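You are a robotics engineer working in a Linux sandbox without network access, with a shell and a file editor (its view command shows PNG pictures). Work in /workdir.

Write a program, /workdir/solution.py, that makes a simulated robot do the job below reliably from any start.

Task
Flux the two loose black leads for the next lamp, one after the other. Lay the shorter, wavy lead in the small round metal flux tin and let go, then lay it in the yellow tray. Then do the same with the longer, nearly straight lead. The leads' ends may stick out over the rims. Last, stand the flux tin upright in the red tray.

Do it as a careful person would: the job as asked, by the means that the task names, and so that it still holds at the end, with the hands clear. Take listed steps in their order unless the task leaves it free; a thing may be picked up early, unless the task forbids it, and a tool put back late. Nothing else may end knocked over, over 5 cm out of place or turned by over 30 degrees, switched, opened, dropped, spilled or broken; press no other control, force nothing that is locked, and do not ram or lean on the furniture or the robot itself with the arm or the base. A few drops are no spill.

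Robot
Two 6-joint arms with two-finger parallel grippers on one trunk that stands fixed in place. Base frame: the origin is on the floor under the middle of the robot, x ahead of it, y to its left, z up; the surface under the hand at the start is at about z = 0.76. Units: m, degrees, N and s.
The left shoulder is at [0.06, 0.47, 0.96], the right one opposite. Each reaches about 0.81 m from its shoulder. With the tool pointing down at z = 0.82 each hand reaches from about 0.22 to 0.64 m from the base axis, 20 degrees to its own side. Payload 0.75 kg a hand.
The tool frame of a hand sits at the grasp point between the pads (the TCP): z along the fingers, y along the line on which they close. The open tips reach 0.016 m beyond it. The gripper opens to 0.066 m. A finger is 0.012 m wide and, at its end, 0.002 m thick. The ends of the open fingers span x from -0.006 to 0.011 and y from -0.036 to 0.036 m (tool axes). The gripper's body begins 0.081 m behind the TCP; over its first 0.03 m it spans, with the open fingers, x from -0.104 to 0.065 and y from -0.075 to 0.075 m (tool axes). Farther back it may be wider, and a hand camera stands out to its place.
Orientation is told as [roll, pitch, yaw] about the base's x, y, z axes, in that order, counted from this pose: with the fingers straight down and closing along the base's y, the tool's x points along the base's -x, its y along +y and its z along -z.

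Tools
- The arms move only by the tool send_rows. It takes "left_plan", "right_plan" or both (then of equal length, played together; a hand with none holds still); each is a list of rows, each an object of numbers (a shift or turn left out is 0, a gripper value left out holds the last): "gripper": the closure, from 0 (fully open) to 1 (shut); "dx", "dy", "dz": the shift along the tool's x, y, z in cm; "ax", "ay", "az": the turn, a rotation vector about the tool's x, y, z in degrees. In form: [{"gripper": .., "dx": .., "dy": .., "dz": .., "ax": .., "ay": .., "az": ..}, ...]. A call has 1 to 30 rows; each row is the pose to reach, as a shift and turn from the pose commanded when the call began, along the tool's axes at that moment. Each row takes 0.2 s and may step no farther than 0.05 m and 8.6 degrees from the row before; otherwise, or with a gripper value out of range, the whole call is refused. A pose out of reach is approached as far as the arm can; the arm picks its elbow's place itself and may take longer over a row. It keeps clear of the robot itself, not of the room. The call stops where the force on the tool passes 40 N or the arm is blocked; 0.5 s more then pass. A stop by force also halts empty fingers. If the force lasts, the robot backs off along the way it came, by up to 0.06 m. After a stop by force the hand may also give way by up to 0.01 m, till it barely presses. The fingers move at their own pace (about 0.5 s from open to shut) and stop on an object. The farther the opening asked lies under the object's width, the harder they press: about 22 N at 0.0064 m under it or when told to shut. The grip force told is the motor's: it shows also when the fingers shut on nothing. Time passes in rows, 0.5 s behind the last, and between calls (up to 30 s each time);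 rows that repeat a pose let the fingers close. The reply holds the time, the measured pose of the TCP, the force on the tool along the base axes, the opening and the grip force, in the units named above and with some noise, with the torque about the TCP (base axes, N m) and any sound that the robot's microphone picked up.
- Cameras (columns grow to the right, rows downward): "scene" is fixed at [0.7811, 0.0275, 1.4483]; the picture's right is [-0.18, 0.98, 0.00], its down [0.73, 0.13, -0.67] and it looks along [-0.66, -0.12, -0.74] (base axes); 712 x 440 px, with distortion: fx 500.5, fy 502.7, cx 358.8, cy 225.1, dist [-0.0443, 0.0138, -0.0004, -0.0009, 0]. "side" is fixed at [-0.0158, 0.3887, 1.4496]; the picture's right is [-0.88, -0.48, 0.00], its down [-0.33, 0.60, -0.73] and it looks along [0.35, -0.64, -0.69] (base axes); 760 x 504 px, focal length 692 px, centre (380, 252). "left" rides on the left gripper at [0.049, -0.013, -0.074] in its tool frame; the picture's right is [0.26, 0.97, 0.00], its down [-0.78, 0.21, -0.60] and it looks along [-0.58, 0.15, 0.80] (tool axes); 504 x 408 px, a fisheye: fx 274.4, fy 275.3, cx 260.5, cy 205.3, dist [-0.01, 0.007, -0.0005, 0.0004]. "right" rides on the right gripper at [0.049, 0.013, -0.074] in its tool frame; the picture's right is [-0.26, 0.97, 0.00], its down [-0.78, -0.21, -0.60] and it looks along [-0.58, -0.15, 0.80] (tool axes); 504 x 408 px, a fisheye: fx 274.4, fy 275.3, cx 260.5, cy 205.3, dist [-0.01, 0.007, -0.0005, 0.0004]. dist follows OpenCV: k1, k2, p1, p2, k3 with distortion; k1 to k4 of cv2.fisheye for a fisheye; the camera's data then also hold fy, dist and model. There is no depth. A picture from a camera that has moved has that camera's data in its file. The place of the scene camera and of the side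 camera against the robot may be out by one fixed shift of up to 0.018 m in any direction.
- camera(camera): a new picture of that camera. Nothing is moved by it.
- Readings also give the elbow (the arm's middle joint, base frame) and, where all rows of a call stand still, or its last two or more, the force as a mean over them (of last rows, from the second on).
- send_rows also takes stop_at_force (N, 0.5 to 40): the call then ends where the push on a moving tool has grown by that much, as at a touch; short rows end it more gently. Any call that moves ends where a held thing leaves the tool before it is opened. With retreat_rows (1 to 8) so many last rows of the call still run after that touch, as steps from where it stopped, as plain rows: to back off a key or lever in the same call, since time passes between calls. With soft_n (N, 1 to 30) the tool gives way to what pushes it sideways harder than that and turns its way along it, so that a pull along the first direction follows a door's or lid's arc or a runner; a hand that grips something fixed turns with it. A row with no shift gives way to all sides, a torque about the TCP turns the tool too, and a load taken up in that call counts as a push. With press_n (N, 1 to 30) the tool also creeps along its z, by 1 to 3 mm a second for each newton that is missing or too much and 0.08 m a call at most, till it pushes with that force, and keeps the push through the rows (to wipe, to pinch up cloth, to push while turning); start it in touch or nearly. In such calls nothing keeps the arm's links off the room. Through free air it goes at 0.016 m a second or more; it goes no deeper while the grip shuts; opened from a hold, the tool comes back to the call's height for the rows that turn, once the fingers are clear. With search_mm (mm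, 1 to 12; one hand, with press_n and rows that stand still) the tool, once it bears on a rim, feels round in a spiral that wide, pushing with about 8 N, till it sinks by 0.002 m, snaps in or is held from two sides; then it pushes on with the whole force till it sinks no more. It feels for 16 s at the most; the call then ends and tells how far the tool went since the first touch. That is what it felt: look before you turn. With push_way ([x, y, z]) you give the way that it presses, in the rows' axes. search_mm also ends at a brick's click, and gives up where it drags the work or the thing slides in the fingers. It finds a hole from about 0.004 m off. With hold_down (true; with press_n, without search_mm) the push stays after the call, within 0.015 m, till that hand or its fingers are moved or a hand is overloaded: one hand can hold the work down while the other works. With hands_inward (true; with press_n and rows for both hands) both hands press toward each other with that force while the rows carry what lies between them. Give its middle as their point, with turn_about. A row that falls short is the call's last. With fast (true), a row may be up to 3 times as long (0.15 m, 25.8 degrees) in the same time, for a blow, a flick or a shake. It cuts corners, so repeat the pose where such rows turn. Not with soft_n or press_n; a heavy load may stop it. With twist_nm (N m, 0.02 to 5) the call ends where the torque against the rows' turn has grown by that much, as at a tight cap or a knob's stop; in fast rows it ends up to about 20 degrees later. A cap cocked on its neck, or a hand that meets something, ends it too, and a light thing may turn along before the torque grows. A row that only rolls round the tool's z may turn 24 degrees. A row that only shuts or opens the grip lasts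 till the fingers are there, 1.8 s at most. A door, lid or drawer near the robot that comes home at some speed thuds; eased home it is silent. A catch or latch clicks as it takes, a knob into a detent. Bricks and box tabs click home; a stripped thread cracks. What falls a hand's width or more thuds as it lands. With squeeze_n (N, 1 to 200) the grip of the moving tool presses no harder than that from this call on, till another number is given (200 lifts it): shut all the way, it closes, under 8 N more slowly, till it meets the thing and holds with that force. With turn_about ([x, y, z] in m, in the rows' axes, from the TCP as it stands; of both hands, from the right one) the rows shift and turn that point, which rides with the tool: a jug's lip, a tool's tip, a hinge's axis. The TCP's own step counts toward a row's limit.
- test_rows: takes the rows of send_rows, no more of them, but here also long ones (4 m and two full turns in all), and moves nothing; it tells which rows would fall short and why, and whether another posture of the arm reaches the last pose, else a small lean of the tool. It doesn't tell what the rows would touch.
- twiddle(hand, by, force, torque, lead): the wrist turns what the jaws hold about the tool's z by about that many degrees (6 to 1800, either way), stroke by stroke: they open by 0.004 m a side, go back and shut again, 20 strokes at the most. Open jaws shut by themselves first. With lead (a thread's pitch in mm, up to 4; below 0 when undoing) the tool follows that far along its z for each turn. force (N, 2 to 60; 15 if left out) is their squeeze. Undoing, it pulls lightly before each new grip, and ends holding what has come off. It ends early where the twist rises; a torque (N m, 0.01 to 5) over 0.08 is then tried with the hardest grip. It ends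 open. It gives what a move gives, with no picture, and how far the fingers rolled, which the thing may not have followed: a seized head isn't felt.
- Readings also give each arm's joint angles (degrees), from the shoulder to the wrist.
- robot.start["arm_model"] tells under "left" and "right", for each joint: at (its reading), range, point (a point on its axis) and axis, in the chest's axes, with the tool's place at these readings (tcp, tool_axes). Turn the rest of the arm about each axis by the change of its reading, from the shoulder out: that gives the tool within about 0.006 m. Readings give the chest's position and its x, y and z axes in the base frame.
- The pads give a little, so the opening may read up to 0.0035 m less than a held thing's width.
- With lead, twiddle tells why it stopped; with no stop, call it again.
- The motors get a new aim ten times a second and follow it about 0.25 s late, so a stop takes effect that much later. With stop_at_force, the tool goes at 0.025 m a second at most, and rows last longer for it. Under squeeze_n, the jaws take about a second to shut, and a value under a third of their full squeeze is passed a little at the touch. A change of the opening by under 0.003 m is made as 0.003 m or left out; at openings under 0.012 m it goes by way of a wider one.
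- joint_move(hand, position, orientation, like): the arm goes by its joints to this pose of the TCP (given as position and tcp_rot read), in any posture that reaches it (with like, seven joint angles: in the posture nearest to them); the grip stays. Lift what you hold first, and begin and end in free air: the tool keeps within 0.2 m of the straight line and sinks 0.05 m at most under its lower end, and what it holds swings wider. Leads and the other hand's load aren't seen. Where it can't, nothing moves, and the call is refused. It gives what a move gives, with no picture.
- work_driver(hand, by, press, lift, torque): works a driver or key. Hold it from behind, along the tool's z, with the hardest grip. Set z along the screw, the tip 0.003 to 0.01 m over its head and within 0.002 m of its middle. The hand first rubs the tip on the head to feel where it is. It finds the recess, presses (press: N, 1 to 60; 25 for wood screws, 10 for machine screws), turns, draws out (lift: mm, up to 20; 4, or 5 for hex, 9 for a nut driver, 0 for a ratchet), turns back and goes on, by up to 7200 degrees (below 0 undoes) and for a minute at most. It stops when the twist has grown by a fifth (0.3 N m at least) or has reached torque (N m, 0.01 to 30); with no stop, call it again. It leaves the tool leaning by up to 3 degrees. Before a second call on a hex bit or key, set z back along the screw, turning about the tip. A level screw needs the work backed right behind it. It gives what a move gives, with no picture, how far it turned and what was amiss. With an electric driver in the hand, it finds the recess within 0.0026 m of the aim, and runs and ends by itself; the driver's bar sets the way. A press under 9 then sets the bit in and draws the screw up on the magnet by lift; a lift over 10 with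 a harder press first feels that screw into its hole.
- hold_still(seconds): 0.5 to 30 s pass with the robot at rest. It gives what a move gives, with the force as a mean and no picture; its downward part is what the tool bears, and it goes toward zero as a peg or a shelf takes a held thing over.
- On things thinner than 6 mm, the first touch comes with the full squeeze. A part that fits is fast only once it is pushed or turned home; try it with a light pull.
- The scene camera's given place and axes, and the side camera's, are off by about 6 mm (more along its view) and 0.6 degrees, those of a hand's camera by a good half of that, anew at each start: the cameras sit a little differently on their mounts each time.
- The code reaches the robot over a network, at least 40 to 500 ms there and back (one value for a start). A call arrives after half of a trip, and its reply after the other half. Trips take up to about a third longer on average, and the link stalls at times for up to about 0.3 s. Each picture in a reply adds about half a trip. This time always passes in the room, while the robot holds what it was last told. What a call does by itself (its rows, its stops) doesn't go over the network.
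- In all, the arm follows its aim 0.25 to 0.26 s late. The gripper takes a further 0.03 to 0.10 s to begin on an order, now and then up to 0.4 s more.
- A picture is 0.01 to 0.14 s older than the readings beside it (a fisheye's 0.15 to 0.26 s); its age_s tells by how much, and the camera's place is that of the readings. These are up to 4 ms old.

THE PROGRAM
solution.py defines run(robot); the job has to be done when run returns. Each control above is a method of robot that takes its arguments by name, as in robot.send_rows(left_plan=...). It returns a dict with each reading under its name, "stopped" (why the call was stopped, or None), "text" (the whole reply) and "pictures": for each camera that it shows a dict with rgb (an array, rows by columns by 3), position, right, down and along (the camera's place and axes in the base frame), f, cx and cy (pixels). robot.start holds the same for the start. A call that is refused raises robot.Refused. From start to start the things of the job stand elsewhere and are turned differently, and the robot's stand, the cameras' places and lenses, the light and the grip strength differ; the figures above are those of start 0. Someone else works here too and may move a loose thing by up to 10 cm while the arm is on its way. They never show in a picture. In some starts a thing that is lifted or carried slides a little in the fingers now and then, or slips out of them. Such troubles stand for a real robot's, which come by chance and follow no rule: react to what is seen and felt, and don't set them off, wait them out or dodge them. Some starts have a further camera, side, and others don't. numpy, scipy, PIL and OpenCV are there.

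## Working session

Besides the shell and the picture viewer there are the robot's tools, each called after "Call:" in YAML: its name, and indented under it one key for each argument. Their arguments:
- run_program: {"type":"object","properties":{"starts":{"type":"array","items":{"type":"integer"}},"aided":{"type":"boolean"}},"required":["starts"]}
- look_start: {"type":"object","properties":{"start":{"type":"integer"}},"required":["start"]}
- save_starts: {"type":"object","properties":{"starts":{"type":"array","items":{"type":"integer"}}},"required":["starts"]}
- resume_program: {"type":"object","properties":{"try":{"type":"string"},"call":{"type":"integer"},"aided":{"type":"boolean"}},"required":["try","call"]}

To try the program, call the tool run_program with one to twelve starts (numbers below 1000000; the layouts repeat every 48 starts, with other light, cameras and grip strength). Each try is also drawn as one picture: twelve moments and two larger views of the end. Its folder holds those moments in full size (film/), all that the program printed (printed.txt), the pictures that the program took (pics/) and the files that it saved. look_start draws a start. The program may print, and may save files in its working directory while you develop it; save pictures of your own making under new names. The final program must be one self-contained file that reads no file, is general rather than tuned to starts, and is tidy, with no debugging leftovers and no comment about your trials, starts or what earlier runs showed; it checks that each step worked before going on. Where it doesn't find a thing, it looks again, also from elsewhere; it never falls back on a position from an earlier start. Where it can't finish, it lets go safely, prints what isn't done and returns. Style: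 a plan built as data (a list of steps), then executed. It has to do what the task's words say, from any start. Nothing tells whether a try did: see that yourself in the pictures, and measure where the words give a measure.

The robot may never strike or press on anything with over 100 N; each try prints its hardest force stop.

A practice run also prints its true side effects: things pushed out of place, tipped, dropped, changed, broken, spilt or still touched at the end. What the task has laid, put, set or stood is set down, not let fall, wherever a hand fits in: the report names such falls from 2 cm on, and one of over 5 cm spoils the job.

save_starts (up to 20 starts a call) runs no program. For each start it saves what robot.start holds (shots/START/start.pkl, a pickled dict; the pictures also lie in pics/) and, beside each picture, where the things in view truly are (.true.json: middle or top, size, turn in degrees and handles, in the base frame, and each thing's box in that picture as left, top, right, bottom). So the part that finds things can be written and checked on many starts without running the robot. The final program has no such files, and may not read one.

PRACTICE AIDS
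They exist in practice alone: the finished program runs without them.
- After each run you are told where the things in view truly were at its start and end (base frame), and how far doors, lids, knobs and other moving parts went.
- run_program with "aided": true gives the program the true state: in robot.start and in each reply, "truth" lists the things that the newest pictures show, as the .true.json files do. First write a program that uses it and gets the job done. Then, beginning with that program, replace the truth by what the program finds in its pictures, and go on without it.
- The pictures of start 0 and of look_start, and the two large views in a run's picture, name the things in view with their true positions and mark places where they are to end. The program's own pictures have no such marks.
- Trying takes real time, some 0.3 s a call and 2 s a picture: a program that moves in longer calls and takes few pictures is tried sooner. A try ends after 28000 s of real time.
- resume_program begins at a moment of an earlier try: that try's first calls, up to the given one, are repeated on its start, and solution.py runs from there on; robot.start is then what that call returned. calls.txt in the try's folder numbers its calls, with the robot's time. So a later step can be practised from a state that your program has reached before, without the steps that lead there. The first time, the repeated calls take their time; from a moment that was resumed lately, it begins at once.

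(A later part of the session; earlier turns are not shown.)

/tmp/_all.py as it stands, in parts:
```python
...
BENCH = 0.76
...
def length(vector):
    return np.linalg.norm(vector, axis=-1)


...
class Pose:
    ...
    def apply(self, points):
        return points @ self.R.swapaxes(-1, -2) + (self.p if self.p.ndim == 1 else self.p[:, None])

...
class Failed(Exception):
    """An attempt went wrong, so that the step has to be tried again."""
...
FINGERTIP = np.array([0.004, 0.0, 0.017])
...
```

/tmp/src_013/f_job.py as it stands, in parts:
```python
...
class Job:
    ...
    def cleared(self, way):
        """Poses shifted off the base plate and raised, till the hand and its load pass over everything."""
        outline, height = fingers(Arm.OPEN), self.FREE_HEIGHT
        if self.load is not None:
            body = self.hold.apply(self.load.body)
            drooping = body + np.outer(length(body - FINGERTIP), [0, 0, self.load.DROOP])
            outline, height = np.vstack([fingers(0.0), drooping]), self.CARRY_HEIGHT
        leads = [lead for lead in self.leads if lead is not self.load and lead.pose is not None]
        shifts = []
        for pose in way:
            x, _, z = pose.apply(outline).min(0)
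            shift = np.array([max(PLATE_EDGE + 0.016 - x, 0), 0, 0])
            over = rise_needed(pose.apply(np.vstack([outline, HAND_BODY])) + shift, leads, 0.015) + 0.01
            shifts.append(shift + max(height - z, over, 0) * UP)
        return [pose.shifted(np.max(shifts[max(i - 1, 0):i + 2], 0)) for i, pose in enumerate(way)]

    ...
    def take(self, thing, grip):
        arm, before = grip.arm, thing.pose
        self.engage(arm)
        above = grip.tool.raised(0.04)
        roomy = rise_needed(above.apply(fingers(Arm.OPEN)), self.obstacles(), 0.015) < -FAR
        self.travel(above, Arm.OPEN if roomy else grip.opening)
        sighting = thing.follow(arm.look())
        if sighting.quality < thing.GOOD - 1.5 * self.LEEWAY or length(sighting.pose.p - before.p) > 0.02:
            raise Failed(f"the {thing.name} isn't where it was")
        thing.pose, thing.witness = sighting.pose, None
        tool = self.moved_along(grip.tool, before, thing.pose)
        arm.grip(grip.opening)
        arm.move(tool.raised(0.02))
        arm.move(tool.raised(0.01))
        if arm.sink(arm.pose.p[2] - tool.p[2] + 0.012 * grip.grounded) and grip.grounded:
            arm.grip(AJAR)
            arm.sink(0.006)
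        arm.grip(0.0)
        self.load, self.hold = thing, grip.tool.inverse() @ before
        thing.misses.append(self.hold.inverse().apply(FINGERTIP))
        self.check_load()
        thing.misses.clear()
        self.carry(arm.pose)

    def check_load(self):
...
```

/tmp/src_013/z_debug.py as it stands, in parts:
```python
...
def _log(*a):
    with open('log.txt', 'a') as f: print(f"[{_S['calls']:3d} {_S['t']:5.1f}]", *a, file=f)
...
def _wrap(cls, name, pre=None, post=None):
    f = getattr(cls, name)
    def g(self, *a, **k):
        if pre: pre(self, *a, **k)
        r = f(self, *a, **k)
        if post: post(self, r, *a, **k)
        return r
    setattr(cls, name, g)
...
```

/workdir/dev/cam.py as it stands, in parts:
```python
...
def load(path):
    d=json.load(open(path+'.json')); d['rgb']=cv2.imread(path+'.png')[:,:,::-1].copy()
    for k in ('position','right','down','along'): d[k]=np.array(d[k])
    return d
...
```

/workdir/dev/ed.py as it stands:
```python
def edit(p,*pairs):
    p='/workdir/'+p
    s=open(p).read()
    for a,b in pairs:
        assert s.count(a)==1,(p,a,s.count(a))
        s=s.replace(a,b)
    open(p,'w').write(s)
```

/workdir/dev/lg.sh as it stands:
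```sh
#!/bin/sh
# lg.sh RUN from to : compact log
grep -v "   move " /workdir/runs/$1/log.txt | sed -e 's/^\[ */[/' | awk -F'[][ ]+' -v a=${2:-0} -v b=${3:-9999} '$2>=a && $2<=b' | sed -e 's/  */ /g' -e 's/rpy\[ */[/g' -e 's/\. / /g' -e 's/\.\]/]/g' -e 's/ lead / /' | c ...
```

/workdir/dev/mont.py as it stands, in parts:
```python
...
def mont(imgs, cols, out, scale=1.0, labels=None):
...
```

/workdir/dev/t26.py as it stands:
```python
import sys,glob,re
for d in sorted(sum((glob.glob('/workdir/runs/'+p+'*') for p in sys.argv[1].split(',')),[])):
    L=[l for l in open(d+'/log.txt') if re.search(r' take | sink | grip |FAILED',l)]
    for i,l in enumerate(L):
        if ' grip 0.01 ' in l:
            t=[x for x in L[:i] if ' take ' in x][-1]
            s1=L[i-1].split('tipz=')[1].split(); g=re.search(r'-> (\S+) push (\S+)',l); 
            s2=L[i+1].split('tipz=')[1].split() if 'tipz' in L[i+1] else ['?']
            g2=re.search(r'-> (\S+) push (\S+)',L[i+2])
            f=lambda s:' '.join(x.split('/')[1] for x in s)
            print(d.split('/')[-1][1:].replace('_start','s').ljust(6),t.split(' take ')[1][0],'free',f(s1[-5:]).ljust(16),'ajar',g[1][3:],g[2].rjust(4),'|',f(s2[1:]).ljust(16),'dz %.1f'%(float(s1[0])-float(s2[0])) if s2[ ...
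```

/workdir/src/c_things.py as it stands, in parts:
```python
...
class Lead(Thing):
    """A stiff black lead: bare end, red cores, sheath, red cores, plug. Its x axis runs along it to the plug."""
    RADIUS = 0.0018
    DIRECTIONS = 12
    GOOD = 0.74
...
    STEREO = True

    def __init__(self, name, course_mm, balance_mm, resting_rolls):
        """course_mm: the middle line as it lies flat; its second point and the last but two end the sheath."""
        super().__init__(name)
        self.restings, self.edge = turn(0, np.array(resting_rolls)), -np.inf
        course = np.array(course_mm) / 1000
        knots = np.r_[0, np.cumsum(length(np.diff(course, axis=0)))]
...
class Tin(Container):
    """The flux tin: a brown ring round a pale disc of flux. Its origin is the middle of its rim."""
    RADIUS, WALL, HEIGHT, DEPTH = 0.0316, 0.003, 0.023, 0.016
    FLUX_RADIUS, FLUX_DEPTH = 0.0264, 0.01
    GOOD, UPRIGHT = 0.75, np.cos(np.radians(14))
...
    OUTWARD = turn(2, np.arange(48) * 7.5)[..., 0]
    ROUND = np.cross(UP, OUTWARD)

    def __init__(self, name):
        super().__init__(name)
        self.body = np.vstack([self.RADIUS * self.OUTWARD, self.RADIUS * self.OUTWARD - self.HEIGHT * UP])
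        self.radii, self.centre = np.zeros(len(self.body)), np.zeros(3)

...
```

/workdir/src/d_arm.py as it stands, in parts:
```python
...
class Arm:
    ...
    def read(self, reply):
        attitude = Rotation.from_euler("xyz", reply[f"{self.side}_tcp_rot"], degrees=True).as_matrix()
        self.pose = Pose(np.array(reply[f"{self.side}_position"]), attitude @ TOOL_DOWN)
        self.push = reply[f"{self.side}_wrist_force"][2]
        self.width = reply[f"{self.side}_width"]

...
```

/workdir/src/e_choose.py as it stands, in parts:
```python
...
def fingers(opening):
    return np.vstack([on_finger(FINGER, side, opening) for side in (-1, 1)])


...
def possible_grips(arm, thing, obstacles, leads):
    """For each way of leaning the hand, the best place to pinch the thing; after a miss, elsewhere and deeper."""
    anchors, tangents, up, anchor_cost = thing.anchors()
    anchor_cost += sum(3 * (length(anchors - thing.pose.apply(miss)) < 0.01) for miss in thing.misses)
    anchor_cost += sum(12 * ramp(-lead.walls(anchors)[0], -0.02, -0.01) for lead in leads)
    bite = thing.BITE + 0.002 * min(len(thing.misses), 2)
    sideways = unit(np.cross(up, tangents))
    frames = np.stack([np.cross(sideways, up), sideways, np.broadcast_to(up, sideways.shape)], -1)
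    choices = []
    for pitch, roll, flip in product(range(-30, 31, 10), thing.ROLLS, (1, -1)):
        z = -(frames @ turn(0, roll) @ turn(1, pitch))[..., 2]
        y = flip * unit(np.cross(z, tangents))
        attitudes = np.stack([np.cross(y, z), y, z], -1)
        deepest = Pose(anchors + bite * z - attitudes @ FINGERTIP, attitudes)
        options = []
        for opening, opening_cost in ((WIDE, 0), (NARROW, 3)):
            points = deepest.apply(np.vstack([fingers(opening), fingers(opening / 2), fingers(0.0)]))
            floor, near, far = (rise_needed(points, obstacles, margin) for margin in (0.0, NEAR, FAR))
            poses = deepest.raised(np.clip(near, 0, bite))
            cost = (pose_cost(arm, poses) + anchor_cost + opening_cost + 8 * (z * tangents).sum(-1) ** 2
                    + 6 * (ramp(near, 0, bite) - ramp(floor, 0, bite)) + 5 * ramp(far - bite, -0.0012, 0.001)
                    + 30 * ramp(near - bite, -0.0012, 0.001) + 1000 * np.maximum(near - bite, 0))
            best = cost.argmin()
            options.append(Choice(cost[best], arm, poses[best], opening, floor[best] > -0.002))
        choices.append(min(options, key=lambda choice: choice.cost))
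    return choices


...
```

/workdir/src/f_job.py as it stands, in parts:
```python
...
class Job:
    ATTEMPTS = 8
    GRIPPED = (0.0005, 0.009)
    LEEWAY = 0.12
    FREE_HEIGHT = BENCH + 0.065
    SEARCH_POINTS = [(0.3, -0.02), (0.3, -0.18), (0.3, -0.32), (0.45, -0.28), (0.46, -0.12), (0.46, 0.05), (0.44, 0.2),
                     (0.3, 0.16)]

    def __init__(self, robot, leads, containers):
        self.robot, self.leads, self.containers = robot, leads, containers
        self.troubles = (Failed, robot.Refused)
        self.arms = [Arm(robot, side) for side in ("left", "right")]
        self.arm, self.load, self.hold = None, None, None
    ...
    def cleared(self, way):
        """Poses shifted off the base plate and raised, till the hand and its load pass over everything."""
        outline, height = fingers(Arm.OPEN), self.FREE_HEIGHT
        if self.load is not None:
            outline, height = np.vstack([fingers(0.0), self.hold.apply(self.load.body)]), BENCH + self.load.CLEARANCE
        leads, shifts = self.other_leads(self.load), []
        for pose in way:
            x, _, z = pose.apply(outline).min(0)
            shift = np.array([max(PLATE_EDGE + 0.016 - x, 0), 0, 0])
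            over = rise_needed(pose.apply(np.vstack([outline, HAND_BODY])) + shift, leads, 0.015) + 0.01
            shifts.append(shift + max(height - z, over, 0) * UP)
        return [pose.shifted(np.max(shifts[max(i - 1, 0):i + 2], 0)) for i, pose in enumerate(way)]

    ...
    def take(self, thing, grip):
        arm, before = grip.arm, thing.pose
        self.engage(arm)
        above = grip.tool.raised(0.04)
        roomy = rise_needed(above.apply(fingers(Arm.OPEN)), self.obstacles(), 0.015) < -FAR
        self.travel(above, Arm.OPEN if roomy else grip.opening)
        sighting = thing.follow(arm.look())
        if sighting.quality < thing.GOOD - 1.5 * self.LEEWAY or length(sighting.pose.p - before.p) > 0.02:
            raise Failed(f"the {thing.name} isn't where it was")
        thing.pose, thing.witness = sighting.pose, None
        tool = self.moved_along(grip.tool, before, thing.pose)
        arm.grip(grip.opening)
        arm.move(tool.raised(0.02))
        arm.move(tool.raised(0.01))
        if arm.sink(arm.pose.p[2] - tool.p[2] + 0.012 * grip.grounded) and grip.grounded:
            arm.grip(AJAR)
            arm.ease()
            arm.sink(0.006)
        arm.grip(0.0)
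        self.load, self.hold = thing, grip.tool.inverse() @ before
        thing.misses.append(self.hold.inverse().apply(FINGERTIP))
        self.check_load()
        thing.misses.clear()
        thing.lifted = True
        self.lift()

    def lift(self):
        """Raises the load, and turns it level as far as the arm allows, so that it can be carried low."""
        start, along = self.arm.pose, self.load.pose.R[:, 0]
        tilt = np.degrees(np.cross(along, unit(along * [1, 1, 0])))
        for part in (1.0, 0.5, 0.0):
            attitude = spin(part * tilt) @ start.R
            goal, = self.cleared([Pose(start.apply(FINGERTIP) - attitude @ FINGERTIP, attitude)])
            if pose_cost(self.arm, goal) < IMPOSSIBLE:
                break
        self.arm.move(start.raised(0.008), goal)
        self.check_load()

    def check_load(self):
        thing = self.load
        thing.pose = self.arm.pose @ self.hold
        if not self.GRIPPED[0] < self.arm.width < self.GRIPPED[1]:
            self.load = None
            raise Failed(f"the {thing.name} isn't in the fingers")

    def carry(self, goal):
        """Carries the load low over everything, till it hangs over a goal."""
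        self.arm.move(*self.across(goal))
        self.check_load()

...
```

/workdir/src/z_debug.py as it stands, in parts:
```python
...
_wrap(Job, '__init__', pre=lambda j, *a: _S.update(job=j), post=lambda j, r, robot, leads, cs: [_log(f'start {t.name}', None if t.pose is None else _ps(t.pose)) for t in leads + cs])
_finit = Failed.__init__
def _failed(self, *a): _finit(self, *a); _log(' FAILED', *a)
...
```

Call:
run_program:
  starts: [14,29,3,32]
  aided: true

```text
start 14: the program ran to its end; ended at 386 s after 211 calls; force stops 0; side effects: none; picture: runs/015_start14/film.png
truly, at the start (base frame, m): threaded housing wire middle [0.285, 0.103, 0.765], turned -70.0 degrees; flux tin middle [0.249, -0.048, 0.771], turned -49.0 degrees; yellow parts tray middle [0.427, 0.104, 0.774], turned 15.0 degrees; connector lead middle [0.367, -0.226, 0.762], turned 34.0 degrees; red scrap tray middle [0.439, -0.043, 0.774], turned -164.0 degrees; board offcut middle [0.281, 0.213, 0.761], turned -124.0 degrees; board offcut middle [0.272, 0.231, 0.761], turned -96.0 degrees; insulation scrap middle [0.292, 0.262, 0.761], turned -122.0 degrees; board offcut middle [0.249, 0.249, 0.761], turned 173.0 degrees; long-nose pliers middle [0.474, 0.227, 0.766], turned -90.0 degrees; long-nose pliers handle middle [0.44, 0.235, 0.766], turned to 0.0 degrees (shut 14.0, open 0.0); insulation scrap middle [0.252, 0.277, 0.761], turned -144.0 degrees; bag of black screws middle [0.424, 0.285, 0.773]; wire stripper middle [0.362, 0.312, 0.764], turned -88.0 degrees; wire stripper handle middle [0.297, 0.311, 0.765], turned to -0.0 degrees (shut 38.0, open 0.0); board offcut middle [0.273, 0.327, 0.761], turned -176.0 degrees
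truly, at the end (base frame, m): threaded housing wire middle [0.42, 0.107, 0.772], turned -17.0 degrees; flux tin middle [0.445, -0.029, 0.775], turned -95.0 degrees; yellow parts tray middle [0.427, 0.104, 0.774], turned 15.0 degrees; connector lead middle [0.428, 0.098, 0.788], turned 155.0 degrees; red scrap tray middle [0.439, -0.04, 0.774], turned -164.0 degrees; wire stripper handle middle [0.297, 0.311, 0.765], turned to -0.0 degrees (shut 38.0, open 0.0); board offcut middle [0.273, 0.327, 0.761], turned -176.0 degrees; insulation scrap middle [0.266, 0.333, 0.761], turned -170.0 degrees; soldering iron middle [0.426, 0.55, 0.861], turned 52.0 degrees; wire stripper middle [0.362, 0.312, 0.764], turned -88.0 degrees; led strip middle [0.262, 0.439, 0.764], turned -88.0 degrees; led strip middle [0.278, 0.452, 0.766], turned -90.0 degrees; insulation scrap middle [0.292, 0.262, 0.761], turned -122.0 degrees; led strip middle [0.252, 0.44, 0.763], turned 94.0 degrees; led strip middle [0.319, 0.469, 0.765], turned 106.0 degrees; board offcut middle [0.249, 0.249, 0.761], turned 173.0 degrees
truly, parts that move: long-nose pliers handle turns from 14 (shut) to 0 (open) degrees: 0 at the start, 0 to 0 on the way, 0 at the end; wire stripper handle turns from 38 (shut) to 0 (open) degrees: -0 at the start, -0 to -0 on the way, -0 at the end; fan rotor turns from 0 (shut) to 360 (open) degrees: 0.1 at the start, 0.1 to 0.1 on the way, 0.1 at the end; fan switch turns from -11 (shut) to 11 (open) degrees: -11 at the start, -11 to -11 on the way, -11 at the end; tester switch turns from -11 (shut) to 11 (open) degrees: -11 at the start, -11 to -11 on the way, -11 at the end; solder reel turns from 0 (shut) to 360 (open) degrees: -0 at the start, -0 to -0 on the way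, -0 at the end; tester clamp arm turns from 0 (shut) to 105 (open) degrees: 105 at the start, 105 to 105 on the way, 105 at the end
Taking the straight lead into the flux tin: the right arm was stopped: stopped in row 5 (right hand): the held thing left the tool; the commanded pose is now the measured one.
While letting go: the straight lead isn't in the fingers.
All done.
calls 211 pics 39 t 385.5 real 452

start 29: the program ran to its end; ended at 381 s after 209 calls; force stops 0; side effects: none; picture: runs/015_start29/film.png
truly, at the start (base frame, m): threaded housing wire middle [0.213, 0.06, 0.765], turned 68.0 degrees; flux tin middle [0.312, -0.064, 0.771], turned 165.0 degrees; yellow parts tray middle [0.375, 0.075, 0.774], turned -159.0 degrees; connector lead middle [0.294, -0.256, 0.762], turned 167.0 degrees; red scrap tray middle [0.46, -0.08, 0.774], turned -90.0 degrees; board offcut middle [0.281, 0.213, 0.761], turned -124.0 degrees; board offcut middle [0.272, 0.231, 0.761], turned -96.0 degrees; long-nose pliers middle [0.474, 0.227, 0.766], turned -90.0 degrees; board offcut middle [0.249, 0.249, 0.761], turned 173.0 degrees; long-nose pliers handle middle [0.44, 0.235, 0.766], turned to 0.0 degrees (shut 14.0, open 0.0); bag of black screws middle [0.424, 0.285, 0.773]; wire stripper middle [0.362, 0.312, 0.764], turned -88.0 degrees; wire stripper handle middle [0.297, 0.311, 0.765], turned to -0.0 degrees (shut 38.0, open 0.0); tester switch middle [0.542, -0.26, 0.786], turned to -11.0 degrees (shut -11.0, open 11.0); board offcut middle [0.273, 0.327, 0.761], turned -176.0 degrees; bag of nylon washers middle [0.469, 0.326, 0.777]
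truly, at the end (base frame, m): threaded housing wire middle [0.318, 0.074, 0.769], turned 168.0 degrees; flux tin middle [0.467, -0.076, 0.775], turned 125.0 degrees; yellow parts tray middle [0.317, 0.076, 0.774], turned -160.0 degrees; connector lead middle [0.319, 0.069, 0.786], turned 145.0 degrees; red scrap tray middle [0.462, -0.077, 0.774], turned -90.0 degrees; wire stripper handle middle [0.297, 0.311, 0.765], turned to -0.0 degrees (shut 38.0, open 0.0); board offcut middle [0.273, 0.327, 0.761], turned -176.0 degrees; soldering iron middle [0.426, 0.55, 0.861], turned 52.0 degrees; wire stripper middle [0.362, 0.312, 0.764], turned -88.0 degrees; led strip middle [0.262, 0.439, 0.764], turned -88.0 degrees; led strip middle [0.278, 0.452, 0.766], turned -90.0 degrees; led strip middle [0.252, 0.44, 0.763], turned 94.0 degrees; led strip middle [0.319, 0.469, 0.765], turned 106.0 degrees; board offcut middle [0.249, 0.249, 0.761], turned 173.0 degrees; led strip middle [0.303, 0.478, 0.763], turned 89.0 degrees; led strip middle [0.287, 0.483, 0.766], turned -90.0 degrees
truly, parts that move: long-nose pliers handle turns from 14 (shut) to 0 (open) degrees: 0 at the start, 0 to 0 on the way, 0 at the end; wire stripper handle turns from 38 (shut) to 0 (open) degrees: -0 at the start, -0 to -0 on the way, -0 at the end; tester switch turns from -11 (shut) to 11 (open) degrees: -11 at the start, -11 to -11 on the way, -11 at the end; fan rotor turns from 0 (shut) to 360 (open) degrees: 0.1 at the start, 0.1 to 0.1 on the way, 0.1 at the end; fan switch turns from -11 (shut) to 11 (open) degrees: -11 at the start, -11 to -11 on the way, -11 at the end; solder reel turns from 0 (shut) to 360 (open) degrees: -0 at the start, -0 to -0 on the way, -0 at the end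; tester clamp arm turns from 0 (shut) to 105 (open) degrees: 105 at the start, 105 to 105 on the way, 105 at the end
Taking the straight lead into the yellow tray: the straight lead isn't in the fingers.
All done.
calls 209 pics 37 t 380.7 real 455

start 3: the program ran to its end; ended at 322 s after 181 calls; force stops 0; side effects: none; picture: runs/015_start3/film.png
truly, at the start (base frame, m): threaded housing wire middle [0.292, -0.057, 0.764], turned 144.0 degrees; flux tin middle [0.402, -0.116, 0.771], turned 105.0 degrees; yellow parts tray middle [0.446, 0.054, 0.774], turned 172.0 degrees; connector lead middle [0.455, -0.305, 0.762], turned -127.0 degrees; red scrap tray middle [0.51, -0.13, 0.774], turned -90.0 degrees; board offcut middle [0.331, 0.163, 0.761], turned -124.0 degrees; board offcut middle [0.322, 0.181, 0.761], turned -96.0 degrees; board offcut middle [0.299, 0.199, 0.761], turned 173.0 degrees; insulation scrap middle [0.342, 0.212, 0.761], turned -122.0 degrees; long-nose pliers middle [0.524, 0.177, 0.766], turned -90.0 degrees; long-nose pliers handle middle [0.49, 0.185, 0.766], turned to 0.0 degrees (shut 14.0, open 0.0); wire stripper handle middle [0.347, 0.261, 0.765], turned to -0.0 degrees (shut 38.0, open 0.0); wire stripper middle [0.412, 0.262, 0.764], turned -88.0 degrees; bag of black screws middle [0.474, 0.235, 0.773]; board offcut middle [0.323, 0.277, 0.761], turned -176.0 degrees; tester switch middle [0.592, -0.31, 0.786], turned to -11.0 degrees (shut -11.0, open 11.0)
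truly, at the end (base frame, m): threaded housing wire middle [0.443, 0.045, 0.769], turned 147.0 degrees; flux tin middle [0.526, -0.148, 0.775], turned 94.0 degrees; yellow parts tray middle [0.444, 0.05, 0.774], turned 173.0 degrees; connector lead middle [0.418, 0.045, 0.779], turned -169.0 degrees; red scrap tray middle [0.529, -0.152, 0.774], turned -90.0 degrees; led strip middle [0.312, 0.389, 0.764], turned -88.0 degrees; led strip middle [0.302, 0.39, 0.763], turned 94.0 degrees; led strip middle [0.328, 0.402, 0.766], turned -90.0 degrees; soldering iron middle [0.476, 0.5, 0.861], turned 52.0 degrees; led strip middle [0.293, 0.42, 0.761], turned -90.0 degrees; led strip middle [0.337, 0.433, 0.766], turned -90.0 degrees; led strip middle [0.328, 0.428, 0.762], turned -91.0 degrees; led strip middle [0.368, 0.419, 0.765], turned 106.0 degrees; board offcut middle [0.323, 0.277, 0.761], turned -176.0 degrees; led strip middle [0.353, 0.428, 0.763], turned 89.0 degrees; wire stripper handle middle [0.347, 0.261, 0.765], turned to -0.0 degrees (shut 38.0, open 0.0)
truly, parts that move: long-nose pliers handle turns from 14 (shut) to 0 (open) degrees: 0 at the start, 0 to 0 on the way, 0 at the end; wire stripper handle turns from 38 (shut) to 0 (open) degrees: -0 at the start, -0 to -0 on the way, -0 at the end; tester switch turns from -11 (shut) to 11 (open) degrees: -11 at the start, -11 to -11 on the way, -11 at the end; solder reel turns from 0 (shut) to 360 (open) degrees: -0 at the start, -0 to -0 on the way, -0 at the end; fan switch turns from -11 (shut) to 11 (open) degrees: -11 at the start, -11 to -11 on the way, -11 at the end; fan rotor turns from 0 (shut) to 360 (open) degrees: 0.1 at the start, 0.1 to 0.1 on the way, 0.1 at the end; tester clamp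 arm turns from 0 (shut) to 105 (open) degrees: 105 at the start, 105 to 105 on the way, 105 at the end
Taking the wavy lead into the yellow tray: the wavy lead isn't where it was.
All done.
calls 181 pics 33 t 322.4 real 380

start 32: the program ran to its end; ended at 421 s after 248 calls; force stops 0; side effects: none; picture: runs/015_start32/film.png
truly, at the start (base frame, m): threaded housing wire middle [0.255, 0.094, 0.765], turned -42.0 degrees; flux tin middle [0.328, -0.166, 0.771], turned -57.0 degrees; yellow parts tray middle [0.417, 0.082, 0.774], turned 98.0 degrees; connector lead middle [0.296, -0.26, 0.762], turned -155.0 degrees; red scrap tray middle [0.46, -0.08, 0.774], turned -90.0 degrees; fan rotor middle [0.5, -0.46, 0.844], turned to 0.1 degrees (shut 0.0, open 360.0); tester switch middle [0.542, -0.26, 0.786], turned to -11.0 degrees (shut -11.0, open 11.0); fume extractor fan middle [0.5, -0.46, 0.837], turned -90.0 degrees; fan switch middle [0.454, -0.42, 0.776], turned to -11.0 degrees (shut -11.0, open 11.0); board offcut middle [0.281, 0.213, 0.761], turned -124.0 degrees; long-nose pliers middle [0.474, 0.227, 0.766], turned -90.0 degrees; board offcut middle [0.272, 0.231, 0.761], turned -96.0 degrees; long-nose pliers handle middle [0.44, 0.235, 0.766], turned to 0.0 degrees (shut 14.0, open 0.0); board offcut middle [0.249, 0.249, 0.761], turned 173.0 degrees; bag of black screws middle [0.424, 0.285, 0.773]; wire stripper middle [0.362, 0.312, 0.764], turned -88.0 degrees
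truly, at the end (base frame, m): threaded housing wire middle [0.504, 0.113, 0.769], turned -109.0 degrees; flux tin middle [0.46, -0.085, 0.775], turned -78.0 degrees; yellow parts tray middle [0.5, 0.113, 0.774], turned 99.0 degrees; connector lead middle [0.494, 0.091, 0.782], turned -101.0 degrees; red scrap tray middle [0.462, -0.079, 0.774], turned -90.0 degrees; wire stripper handle middle [0.297, 0.311, 0.765], turned to -0.0 degrees (shut 38.0, open 0.0); board offcut middle [0.273, 0.327, 0.761], turned -176.0 degrees; wire stripper middle [0.362, 0.312, 0.764], turned -88.0 degrees; soldering iron middle [0.426, 0.55, 0.861], turned 52.0 degrees; led strip middle [0.262, 0.439, 0.764], turned -88.0 degrees; led strip middle [0.278, 0.452, 0.766], turned -90.0 degrees; led strip middle [0.252, 0.44, 0.763], turned 94.0 degrees; led strip middle [0.319, 0.469, 0.765], turned 106.0 degrees; board offcut middle [0.249, 0.249, 0.761], turned 173.0 degrees; bag of black screws middle [0.424, 0.285, 0.773]; board offcut middle [0.272, 0.231, 0.761], turned -96.0 degrees
truly, parts that move: fan rotor turns from 0 (shut) to 360 (open) degrees: 0.1 at the start, 0.1 to 0.1 on the way, 0.1 at the end; tester switch turns from -11 (shut) to 11 (open) degrees: -11 at the start, -11 to -11 on the way, -11 at the end; fan switch turns from -11 (shut) to 11 (open) degrees: -11 at the start, -11 to -11 on the way, -11 at the end; long-nose pliers handle turns from 14 (shut) to 0 (open) degrees: 0 at the start, 0 to 0 on the way, 0 at the end; wire stripper handle turns from 38 (shut) to 0 (open) degrees: -0 at the start, -0 to -0 on the way, -0 at the end; solder reel turns from 0 (shut) to 360 (open) degrees: -0 at the start, -0 to -0 on the way, -0 at the end; tester clamp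 arm turns from 0 (shut) to 105 (open) degrees: 105 at the start, 105 to 105 on the way, 105 at the end
Taking the wavy lead into the yellow tray: the right hand can't reach where the wavy lead has to go.
All done.
calls 248 pics 41 t 420.7 real 499
```

```bash
cd /workdir/dev; python audit.py 015 | cut -c1-420; python t24.py 015;  grep -A3 "FAILED" ../runs/015_start{14,29}/log.txt | grep -v "   move" | sed -e 's/.*start//' -e 's/  */ /g'| cut -c1-170; python t26.py 015
```

```text
015_start14 w>f: Tl L ok d1 z26(0..52)|w>y: Tl L ok d8 z12(4..21)|s>f: Tr !right arm was stopped:! !straight isn't in fing! Tr L ok d9 z14(0..29)|s>y: Tl L ok d6 z28(21..34)|f>r: Tr L ok d13 z15(4..27)|w>y: ok d8 z12(4..21)|s>y: ok d6 z28(21..34)
015_start29 w>f: Tl [v04 y moved 64] [v05 y moved 8] L ok d5 z28(0..56)|w>y: Tl [v09 f moved 7] L [v10 y moved 6] ok d2 z9(3..15)|s>f: Tr L ok d4 z15(2..28)|s>y: Tl !straight isn't in fing! Tl L ok d7 z26(17..35)|f>r: Tr L ok d5 z15(4..27)|w>y: ok d2 z9(3..15)|s>y: ok d7 z26(17..35)
015_start3 w>f: Tr L ok d4 z26(0..51)|w>y: Tr v07q0.53 !wavy isn't where it wa! Tr v09q0.62 L ok d4 z9(3..15)|s>f: [v12 r moved 29] Tr L ok d2 z17(5..29)|s>y: Tr L ok d26 z19(4..34)|f>r: Tr L ok d5 z15(4..27)|w>y: ok d5 z9(3..15)|s>y: ok d26 z19(4..34)
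015_start32 w>f: Tr L ok d4 z26(18..34)|w>y: Tr [v07 y moved 89] !right hand can't reach! L Tl L ok d5 z9(3..15)|s>f: Tr L ok d14 z15(1..28)|s>y: Tr L Tl L ok d23 z22(4..41)|f>r: Tr L ok d6 z15(4..27)|w>y: ok d4 z9(3..15)|s>y: ok d23 z22(4..41)
('wavy', 'flux') 15s14v05 tip81 [68,85] a3 | 15s29v05 tip80 [66,83] a6 | 15s3v04 tip75 [62,83] a3 | 15s32v04 tip81 [72,87] a4
('wavy', 'yellow') 15s14v09 tip74 [67,100] a5 | 15s29v09 tip73 [61,81] a-0 | 15s3v10 tip79 [67,96] a5 | 15s32v08 tip82 [74,93] a5 | 15s32v12 tip78 [57,96] a5
('straight', 'flux') 15s14v16 tip78 [43,83] a9 | 15s29v13 tip78 [67,83] a9 | 15s3v14 tip79 [66,84] a9 | 15s32v16 tip77 [58,81] a9
('straight', 'yellow') 15s14v20 tip72 [59,88] a12 | 15s29v19 tip78 [69,93] a10 | 15s3v17 tip78 [61,94] a12 | 15s32v22 tip79 [65,100] a29
('flux', 'red') 15s14v24 tip88 [64,95] a14 | 15s29v23 tip86 [66,96] a11 | 15s3v21 tip84 [60,89] a-7 | 15s32v26 tip88 [75,99] a4
14/log.txt:[100 189.4] FAILED the right arm was stopped: stopped in row 5 (right hand): the held thing left the tool; the commanded pose is now the measured one
14/log.txt:[100 189.4] FAILED the straight lead isn't in the fingers
14/log.txt-[104 193.3] v13 examine straight lead q1.00 s1.00 (365,-223,762.4) rpy[-0. 3. 25.] d[ 25. -42. -80.] 0.4s TRUE [ 364. -232. 763.] yaw 42.0 tilt 0 z [0.759, 0.7
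14/log.txt-[108 198.5] v14 examine straight lead q1.00 s1.00 (367,-226,762.4) rpy[55. 3. 25.] d[ 3. -3. 0.] 0.5s TRUE [ 364. -232. 763.] yaw 42.0 tilt 0 z [0.759, 0.766]
14/log.txt-[108 198.5] take right cost 21.1 (378,-218,777.0) rpy[ 0. 0. 25.] open 0.022 grounded True anchor [ 9. 0. -4.]
--
29/log.txt:[139 254.6] FAILED the straight lead isn't in the fingers
29/log.txt-[140 256.0] grip 0.014 -> 0.0145 push 3.7 z 790.9
15s14  l free 6 11 15 11 10    ajar 1  9.7 | 10 14 18 11      dz 0.0 ('027', '11.9')
15s14  r free 6 10 14 11 6     ajar 09  8.6 | 9 14 11 10       dz 0.1 ('03', '7.0')
15s14  r free 6 6 8 11 9       ajar 092  3.9 | 4 10 8 6         dz -0.1 ('027', '4.3')
15s29  l free 5 5 9 8 6        ajar 099  4.6 | 5 8 12 8 6       dz 0.5 ('025', '4.6')
15s29  l free 6 7 8 11 7       ajar 099  5.9 | 6 7 8 10 6       dz 1.6 ('03', '4.0')
15s29  r free 6 10 16 11 8     ajar 094  6.5 | 6 11 17 6        dz 0.0 ('03', '4.8')
15s3   r free 5 5 8 13 8       ajar 116 11.9 | 8 11 12 9        dz 0.3 ('033', '6.2')
15s3   r free 5 8 12 11 7      ajar 092  4.8 | 5 9 12 7 5       dz 0.1 ('03', '6.6')
15s32  r free 4 3 6 9 5        ajar 106  4.7 | 5 8 7 10 4       dz 1.0 ('033', '4.4')
15s32  l free 9 12 12 10 8     ajar 092  5.7 | 6 8 11 6         dz 0.1 ('026', '5.7')
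15s32  r free 7 9 18 12 8      ajar 106  4.8 | 5 12 6           dz 0.0 ('026', '6.7')
15s32  l free 7 11 8 8 5       ajar 102  4.0 | 4 6 8 5          dz 0.2 ('026', '3.6')
```

```bash
cd /workdir; cat > /tmp/e6.py <<'E'
import sys,re; sys.path.insert(0,'/workdir/dev')
from ed import edit
edit('src/c_things.py',("BITE, ROLLS, CLEARANCE, STANDS = 0.012, (0, -7, 7, -17, 17, -30, 30), 0.039, False","BITE, ROLLS, DROOP, STANDS = 0.012, (0, -7, 7, -17, 17, -30, 30), 0.36, False"),
("BITE, ROLLS, CLEARANCE, STANDS, ROOM = 0.011, (8,), 0.043, True, 0.003","BITE, ROLLS, DROOP, STANDS, ROOM = 0.011, (8,), 0.16, True, 0.003"))
s=open('/workdir/src/f_job.py').read()
a=s.index('    def lift(self):'); b=s.index('    def check_load(self):')
open('/workdir/src/f_job.py','w').write(s[:a]+s[b:])
edit('src/f_job.py',("        self.lift()\n","        self.carry(arm.pose)\n"),
("FREE_HEIGHT = BENCH + 0.065","CARRY_HEIGHT, FREE_HEIGHT = BENCH + 0.036, BENCH + 0.065"),
('''            outline, height = np.vstack([fingers(0.0), self.hold.apply(self.load.body)]), BENCH + self.load.CLEARANCE
''','''            body = self.hold.apply(self.load.body)
            drooping = body + np.outer(length(body - FINGERTIP), [0, 0, self.load.DROOP])
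            outline, height = np.vstack([fingers(0.0), drooping]), self.CARRY_HEIGHT
'''))
E
python /tmp/e6.py; cd dev; python - <<'E'
from mont import mont
R='/workdir/runs/'
mont([R+f'{a}/v{b:02d}.jpg' for a,b in [('015_start3',6),('015_start3',7),('015_start3',9),('015_start29',15),('015_start29',16),('014_start17',13),('014_start23',34),('014_start23',43),('014_start23',44),('014_start23',45),('014_start24',16),('014_start19',22)]],4,'/workdir/dev/m.png',0.95)
E
sh lg.sh 015_start29 120 150 200
```

```text
[122 214.1] v14 examine straight q0.96 s1.00 (309,-61,784.6) [79 -4 129] d[-4 4 1] 1.4s TRUE [314 -75 775] yaw 143.0 tilt 0 z [0.762, 0.788]
[122 214.1] result True
[122 214.1] STEP the straight into the yellow tray
[127 234.7] v15 examine straight q0.96 s1.00 (309,-76,783.8) [84 4 -50] d[ -0 -15 -1] 1.7s TRUE [314 -75 775] yaw 143.0 tilt 0 z [0.762, 0.788]
[127 234.7] take left cost 24.9 (303,-65,794.0) [-7 -10 -48] open 0.022 grounded False anchor [-12 -8 -1]
[129 242.5] v16 follow straight q0.88 s1.00 (313,-78,783.3) [84 6 -51] d[ 4 -2 -0] 0.1s TRUE [314 -75 775] yaw 143.0 tilt 0 z [0.762, 0.788]
[130 244.4] grip 0.022 -> 0.0223 push 0.9 z 830.1
[138 252.9] sink 12 touch=False tipz=775.6 806.3/5 803.3/6 799.0/3 798.9/5 796.6/4 795.8/4 792.9/5
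[139 254.6] grip 0.0 -> 0.0005 push 2.3 z 791.0
[139 254.6] FAILED the straight isn't in the fingers
[140 256.0] grip 0.014 -> 0.0145 push 3.7 z 790.9
[145 261.2] v17 examine straight q0.91 s1.00 (305,-71,784.1) [123 -3 130] d[-7 8 3] 1.6s TRUE [314 -73 775] yaw 144.0 tilt 0 z [0.761, 0.788]
[145 261.2] take left cost 23.1 (300,-63,792.2) [-7 -10 -47] open 0.022 grounded False anchor [10 -9 5]
[147 272.2] v18 follow straight q0.85 s1.00 (308,-72,783.6) [122 -5 130] d[ 3 -2 -0] 0.1s TRUE [314 -73 775] yaw 144.0 tilt 0 z [0.761, 0.788]
[148 274.1] grip 0.022 -> 0.0219 push 3.7 z 833.6
```

View /workdir/dev/m.png

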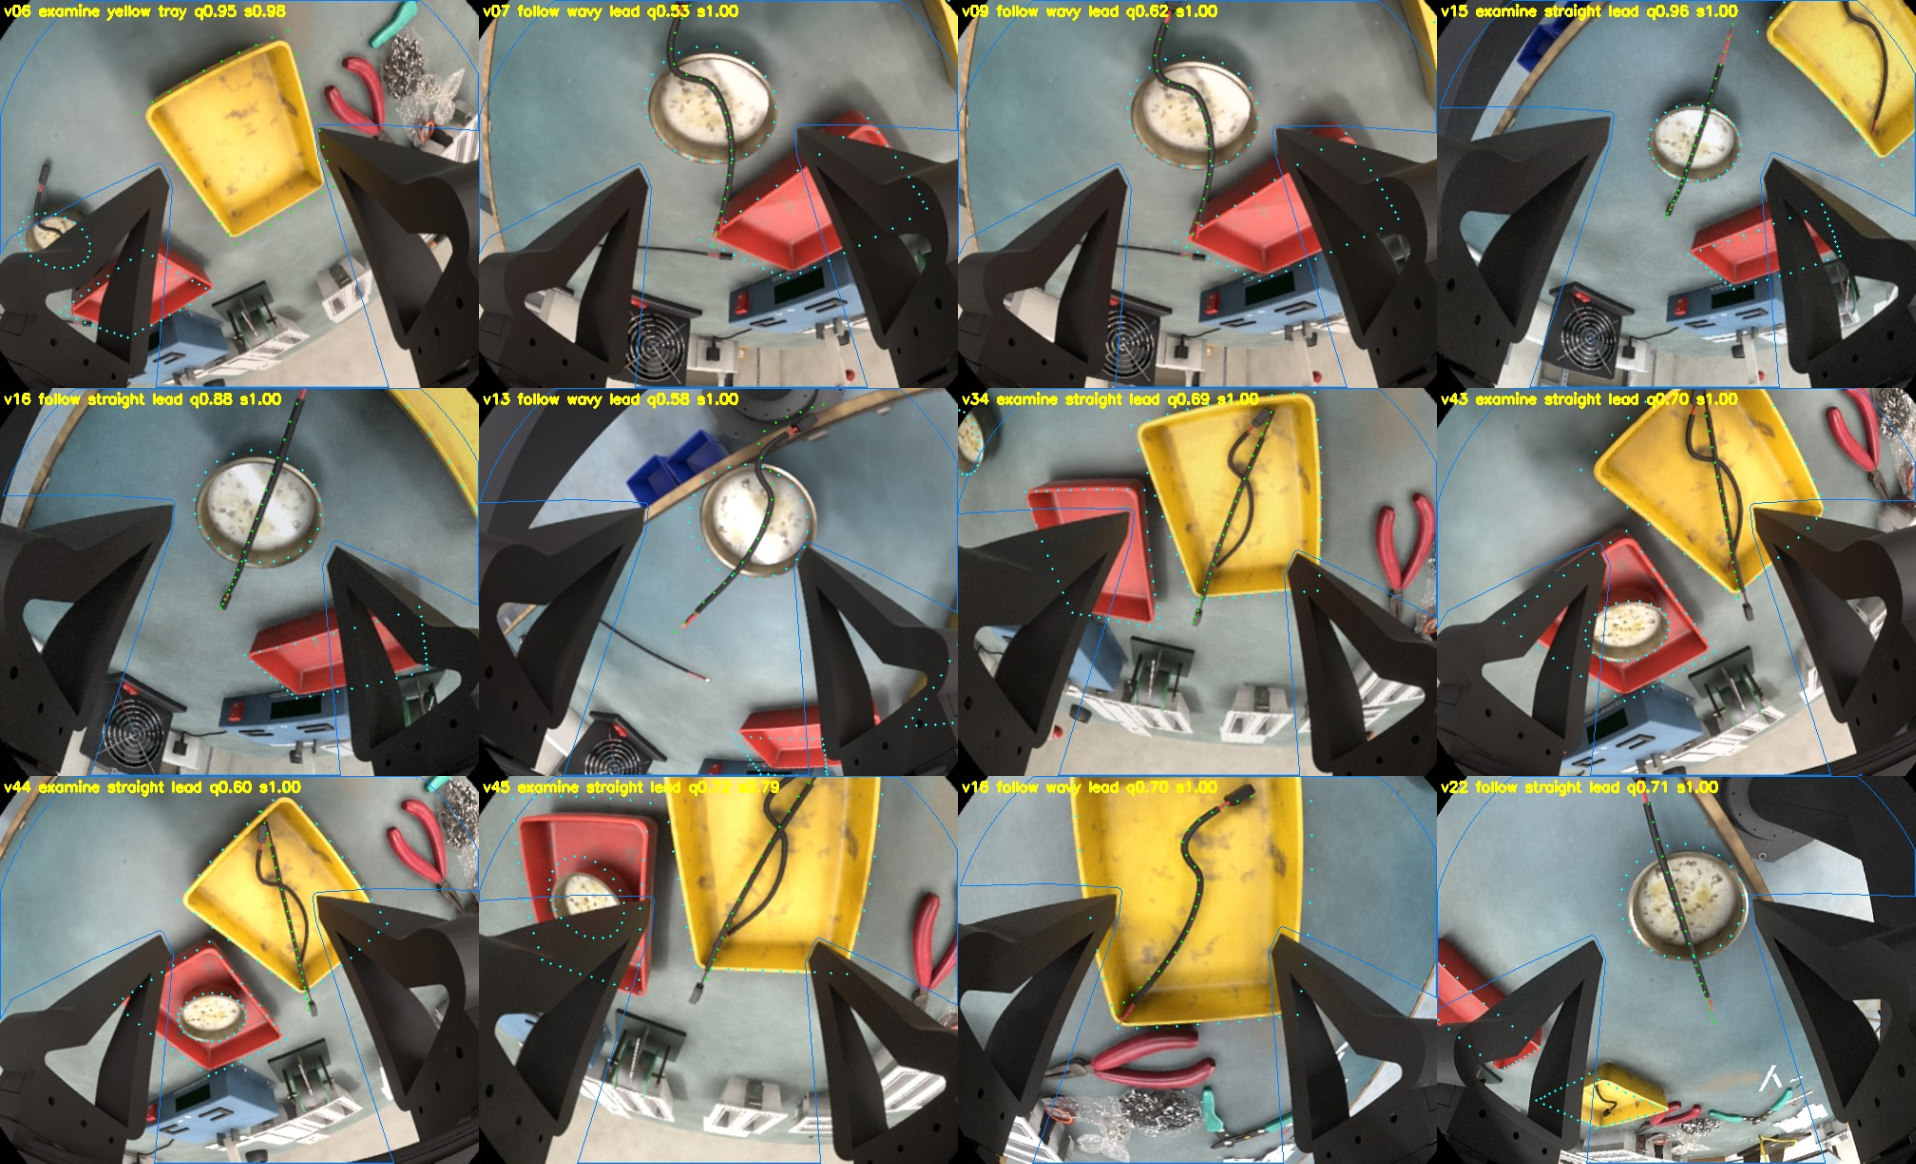

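```bash
cd /workdir/dev; cat > t27.py <<'E'
import sys,glob,re
rows={}
for d in sorted(sum((glob.glob('/workdir/runs/'+p+'*') for p in sys.argv[1].split(',')),[])):
    t=None
    for l in open(d+'/log.txt'):
        m=re.search(r'STEP the (\w+).* into the (\w+)',l)
        if m: step=m.groups()
        if ' take ' in l: t=l; tip=None
        if ' sink ' in l and t: m=re.search(r'tipz=(\S+)',l); tip=float(m[1]); z0=float(l.split()[-1].split('/')[0]); touch='touch=True' in l
        if ' grip 0.0 ' in l and t and tip:
            m=re.search(r'-> (\S+) push \S+ z (\S+)',l); a=[float(x) for x in t.split('anchor [')[1].replace(']',' ').split()]
            if 'grounded False' in t or not touch: rows.setdefault(step[0],[]).append((round(tip+float(m[2])-z0-760,1),float(m[1])*1000,t.split(' take ')[1][0],int(a[0]),d.split('/')[-1][1:].replace('_start','s')))
            t=None
for k,v in rows.items():
    print(k); print(' '.join(f'{z}:{w:.1f}{s}' + (f'(a{a} {n})' if w<2 else '') for z,w,s,a,n in sorted(v)))
E
python t27.py 010,011,012,013,014,015
```

```text
wavy
8.9:2.9r 9.2:0.0l(a-41 13s15) 9.6:2.7r 10.0:0.0l(a45 13s15) 10.3:2.7l 11.1:2.3l 11.7:3.3r 12.1:3.0r 12.9:2.9l 13.2:3.6l 13.6:2.7l 13.7:3.6l 13.7:3.6r 13.8:2.5l 14.8:2.4l 14.9:3.1l 15.1:3.0r 15.1:3.3l 15.2:3.6r 15.4:3.0l 15.4:3.2l 15.5:3.0l 15.8:2.5l 15.8:3.0l 16.3:3.6r 18.0:3.4r 19.9:2.5l 20.6:2.6r 21.0:2.9l 21.6:3.4r 21.7:2.9r 21.8:0.0r(a-15 11s25) 21.8:2.3l 22.4:3.5l 24.7:2.9l 27.8:2.6l
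straight
6.6:2.7l 9.0:3.0r 9.2:2.9l 11.0:4.6r 11.9:0.8r(a5 14s23) 12.5:0.9r(a5 14s24) 12.5:1.3r(a12 15s3) 13.0:1.1l(a5 14s17) 13.7:0.5l(a-12 15s29) 13.7:0.9l(a9 12s18) 13.7:1.0l(a4 14s19) 13.7:1.0r(a8 15s32) 13.7:3.1l 13.9:0.4r(a4 14s23) 14.3:0.7l(a10 15s29) 14.6:2.9r 14.8:3.0r 14.9:3.0l 15.1:0.6l(a20 14s16) 15.1:2.9l 15.9:3.1r 16.0:3.0l 16.0:3.1r 16.1:2.3l 16.2:1.3l(a12 15s14) 16.4:2.9r 16.6:2.8r 16.8:2.9l 16.9:1.1l(a5 11s5) 17.0:2.9l 17.1:2.9l 17.4:2.9l 17.5:2.7l 18.5:2.7r 18.7:0.7l(a27 14s20) 18.7:3.0r 18.8:3.0l 18.8:3.1l 18.9:3.0l 19.1:2.9r 19.4:2.9l 19.6:2.9l 19.9:1.0l(a9 14s16) 19.9:2.6r 20.2:2.5l 20.6:2.9r 20.7:2.6l 21.0:3.0r 21.1:2.7l 21.5:0.0r(a7 11s6) 21.9:0.0r(a7 11s6) 21.9:2.4r 22.4:3.0r 22.4:3.0r 22.7:2.6l 22.9:2.6r 22.9:2.7r 23.2:0.0r(a7 11s6) 23.4:0.0r(a7 12s6) 24.3:2.9l 25.7:2.9l 26.3:2.5l
flux
10.3:3.2r 10.8:3.3r 11.0:3.8r 11.1:2.5r 11.1:2.9r 11.2:1.8r(a-4 13s11) 11.2:3.3r 11.3:3.5r 11.4:1.6r(a7 14s16) 11.4:2.7r 11.4:3.1r 11.4:3.3r 11.5:2.6r 11.7:1.8r(a-23 13s8) 11.7:2.2r 11.7:3.0r 11.7:3.3r 11.7:3.3r 11.7:3.5r 11.7:3.7r 11.8:2.2r 11.8:3.1r 11.8:3.3r 11.8:3.6r 11.9:1.7r(a11 12s30) 11.9:2.3r 11.9:2.9r 11.9:3.0r 11.9:3.5r 12.0:2.0r 12.0:3.2r 12.0:3.5r 12.1:3.3r 12.2:2.7r 12.2:4.1r 12.3:2.7r 12.3:3.4r 12.3:3.8r 12.4:3.2r 12.4:3.2r 12.5:3.2r 12.5:3.4r 12.6:3.3r 12.7:3.4r 12.8:3.1r 12.9:2.7r
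```

```bash
cd /workdir; cat > /tmp/e7.py <<'E'
import sys,re; sys.path.insert(0,'/workdir/dev')
from ed import edit
edit('src/c_things.py',("STANDS = 0.012, (0, -7,","STANDS = 0.008, (0, -7,"))
edit('src/e_choose.py',("bite = thing.BITE + 0.002 * min(len(thing.misses), 2)","bite = thing.BITE + (0.0, 0.003, -0.003)[len(thing.misses) % 3]"),
("after a miss, elsewhere and deeper.","after a miss, another place and depth."))
edit('src/f_job.py',("    GRIPPED = (0.0005, 0.009)\n","    EMPTY, FIRM, THICKEST = 0.0002, 0.0012, 0.009\n"),
('''        self.check_load()
        thing.misses.clear()
''','''        self.check_load(self.FIRM)
        thing.misses.clear()
'''),
('''    def check_load(self):
''','''    def check_load(self, least_width=EMPTY):
'''),
("if not self.GRIPPED[0] < self.arm.width < self.GRIPPED[1]:","if not least_width < self.arm.width < self.THICKEST:"),
("sighting.quality < thing.GOOD - 1.5 * self.LEEWAY or","sighting.quality < thing.GOOD - 2.5 * self.LEEWAY or"))
edit('src/z_debug.py',("_finit = Failed.__init__","_wrap(Job, 'check_load', pre=lambda j, *a: j.arm.width < 0.002 and _log(f'   thin {j.arm.width}'))\n_finit = Failed.__init__"))
E
python /tmp/e7.py; sh dev/build.sh
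```

```text
1439 solution.py
```

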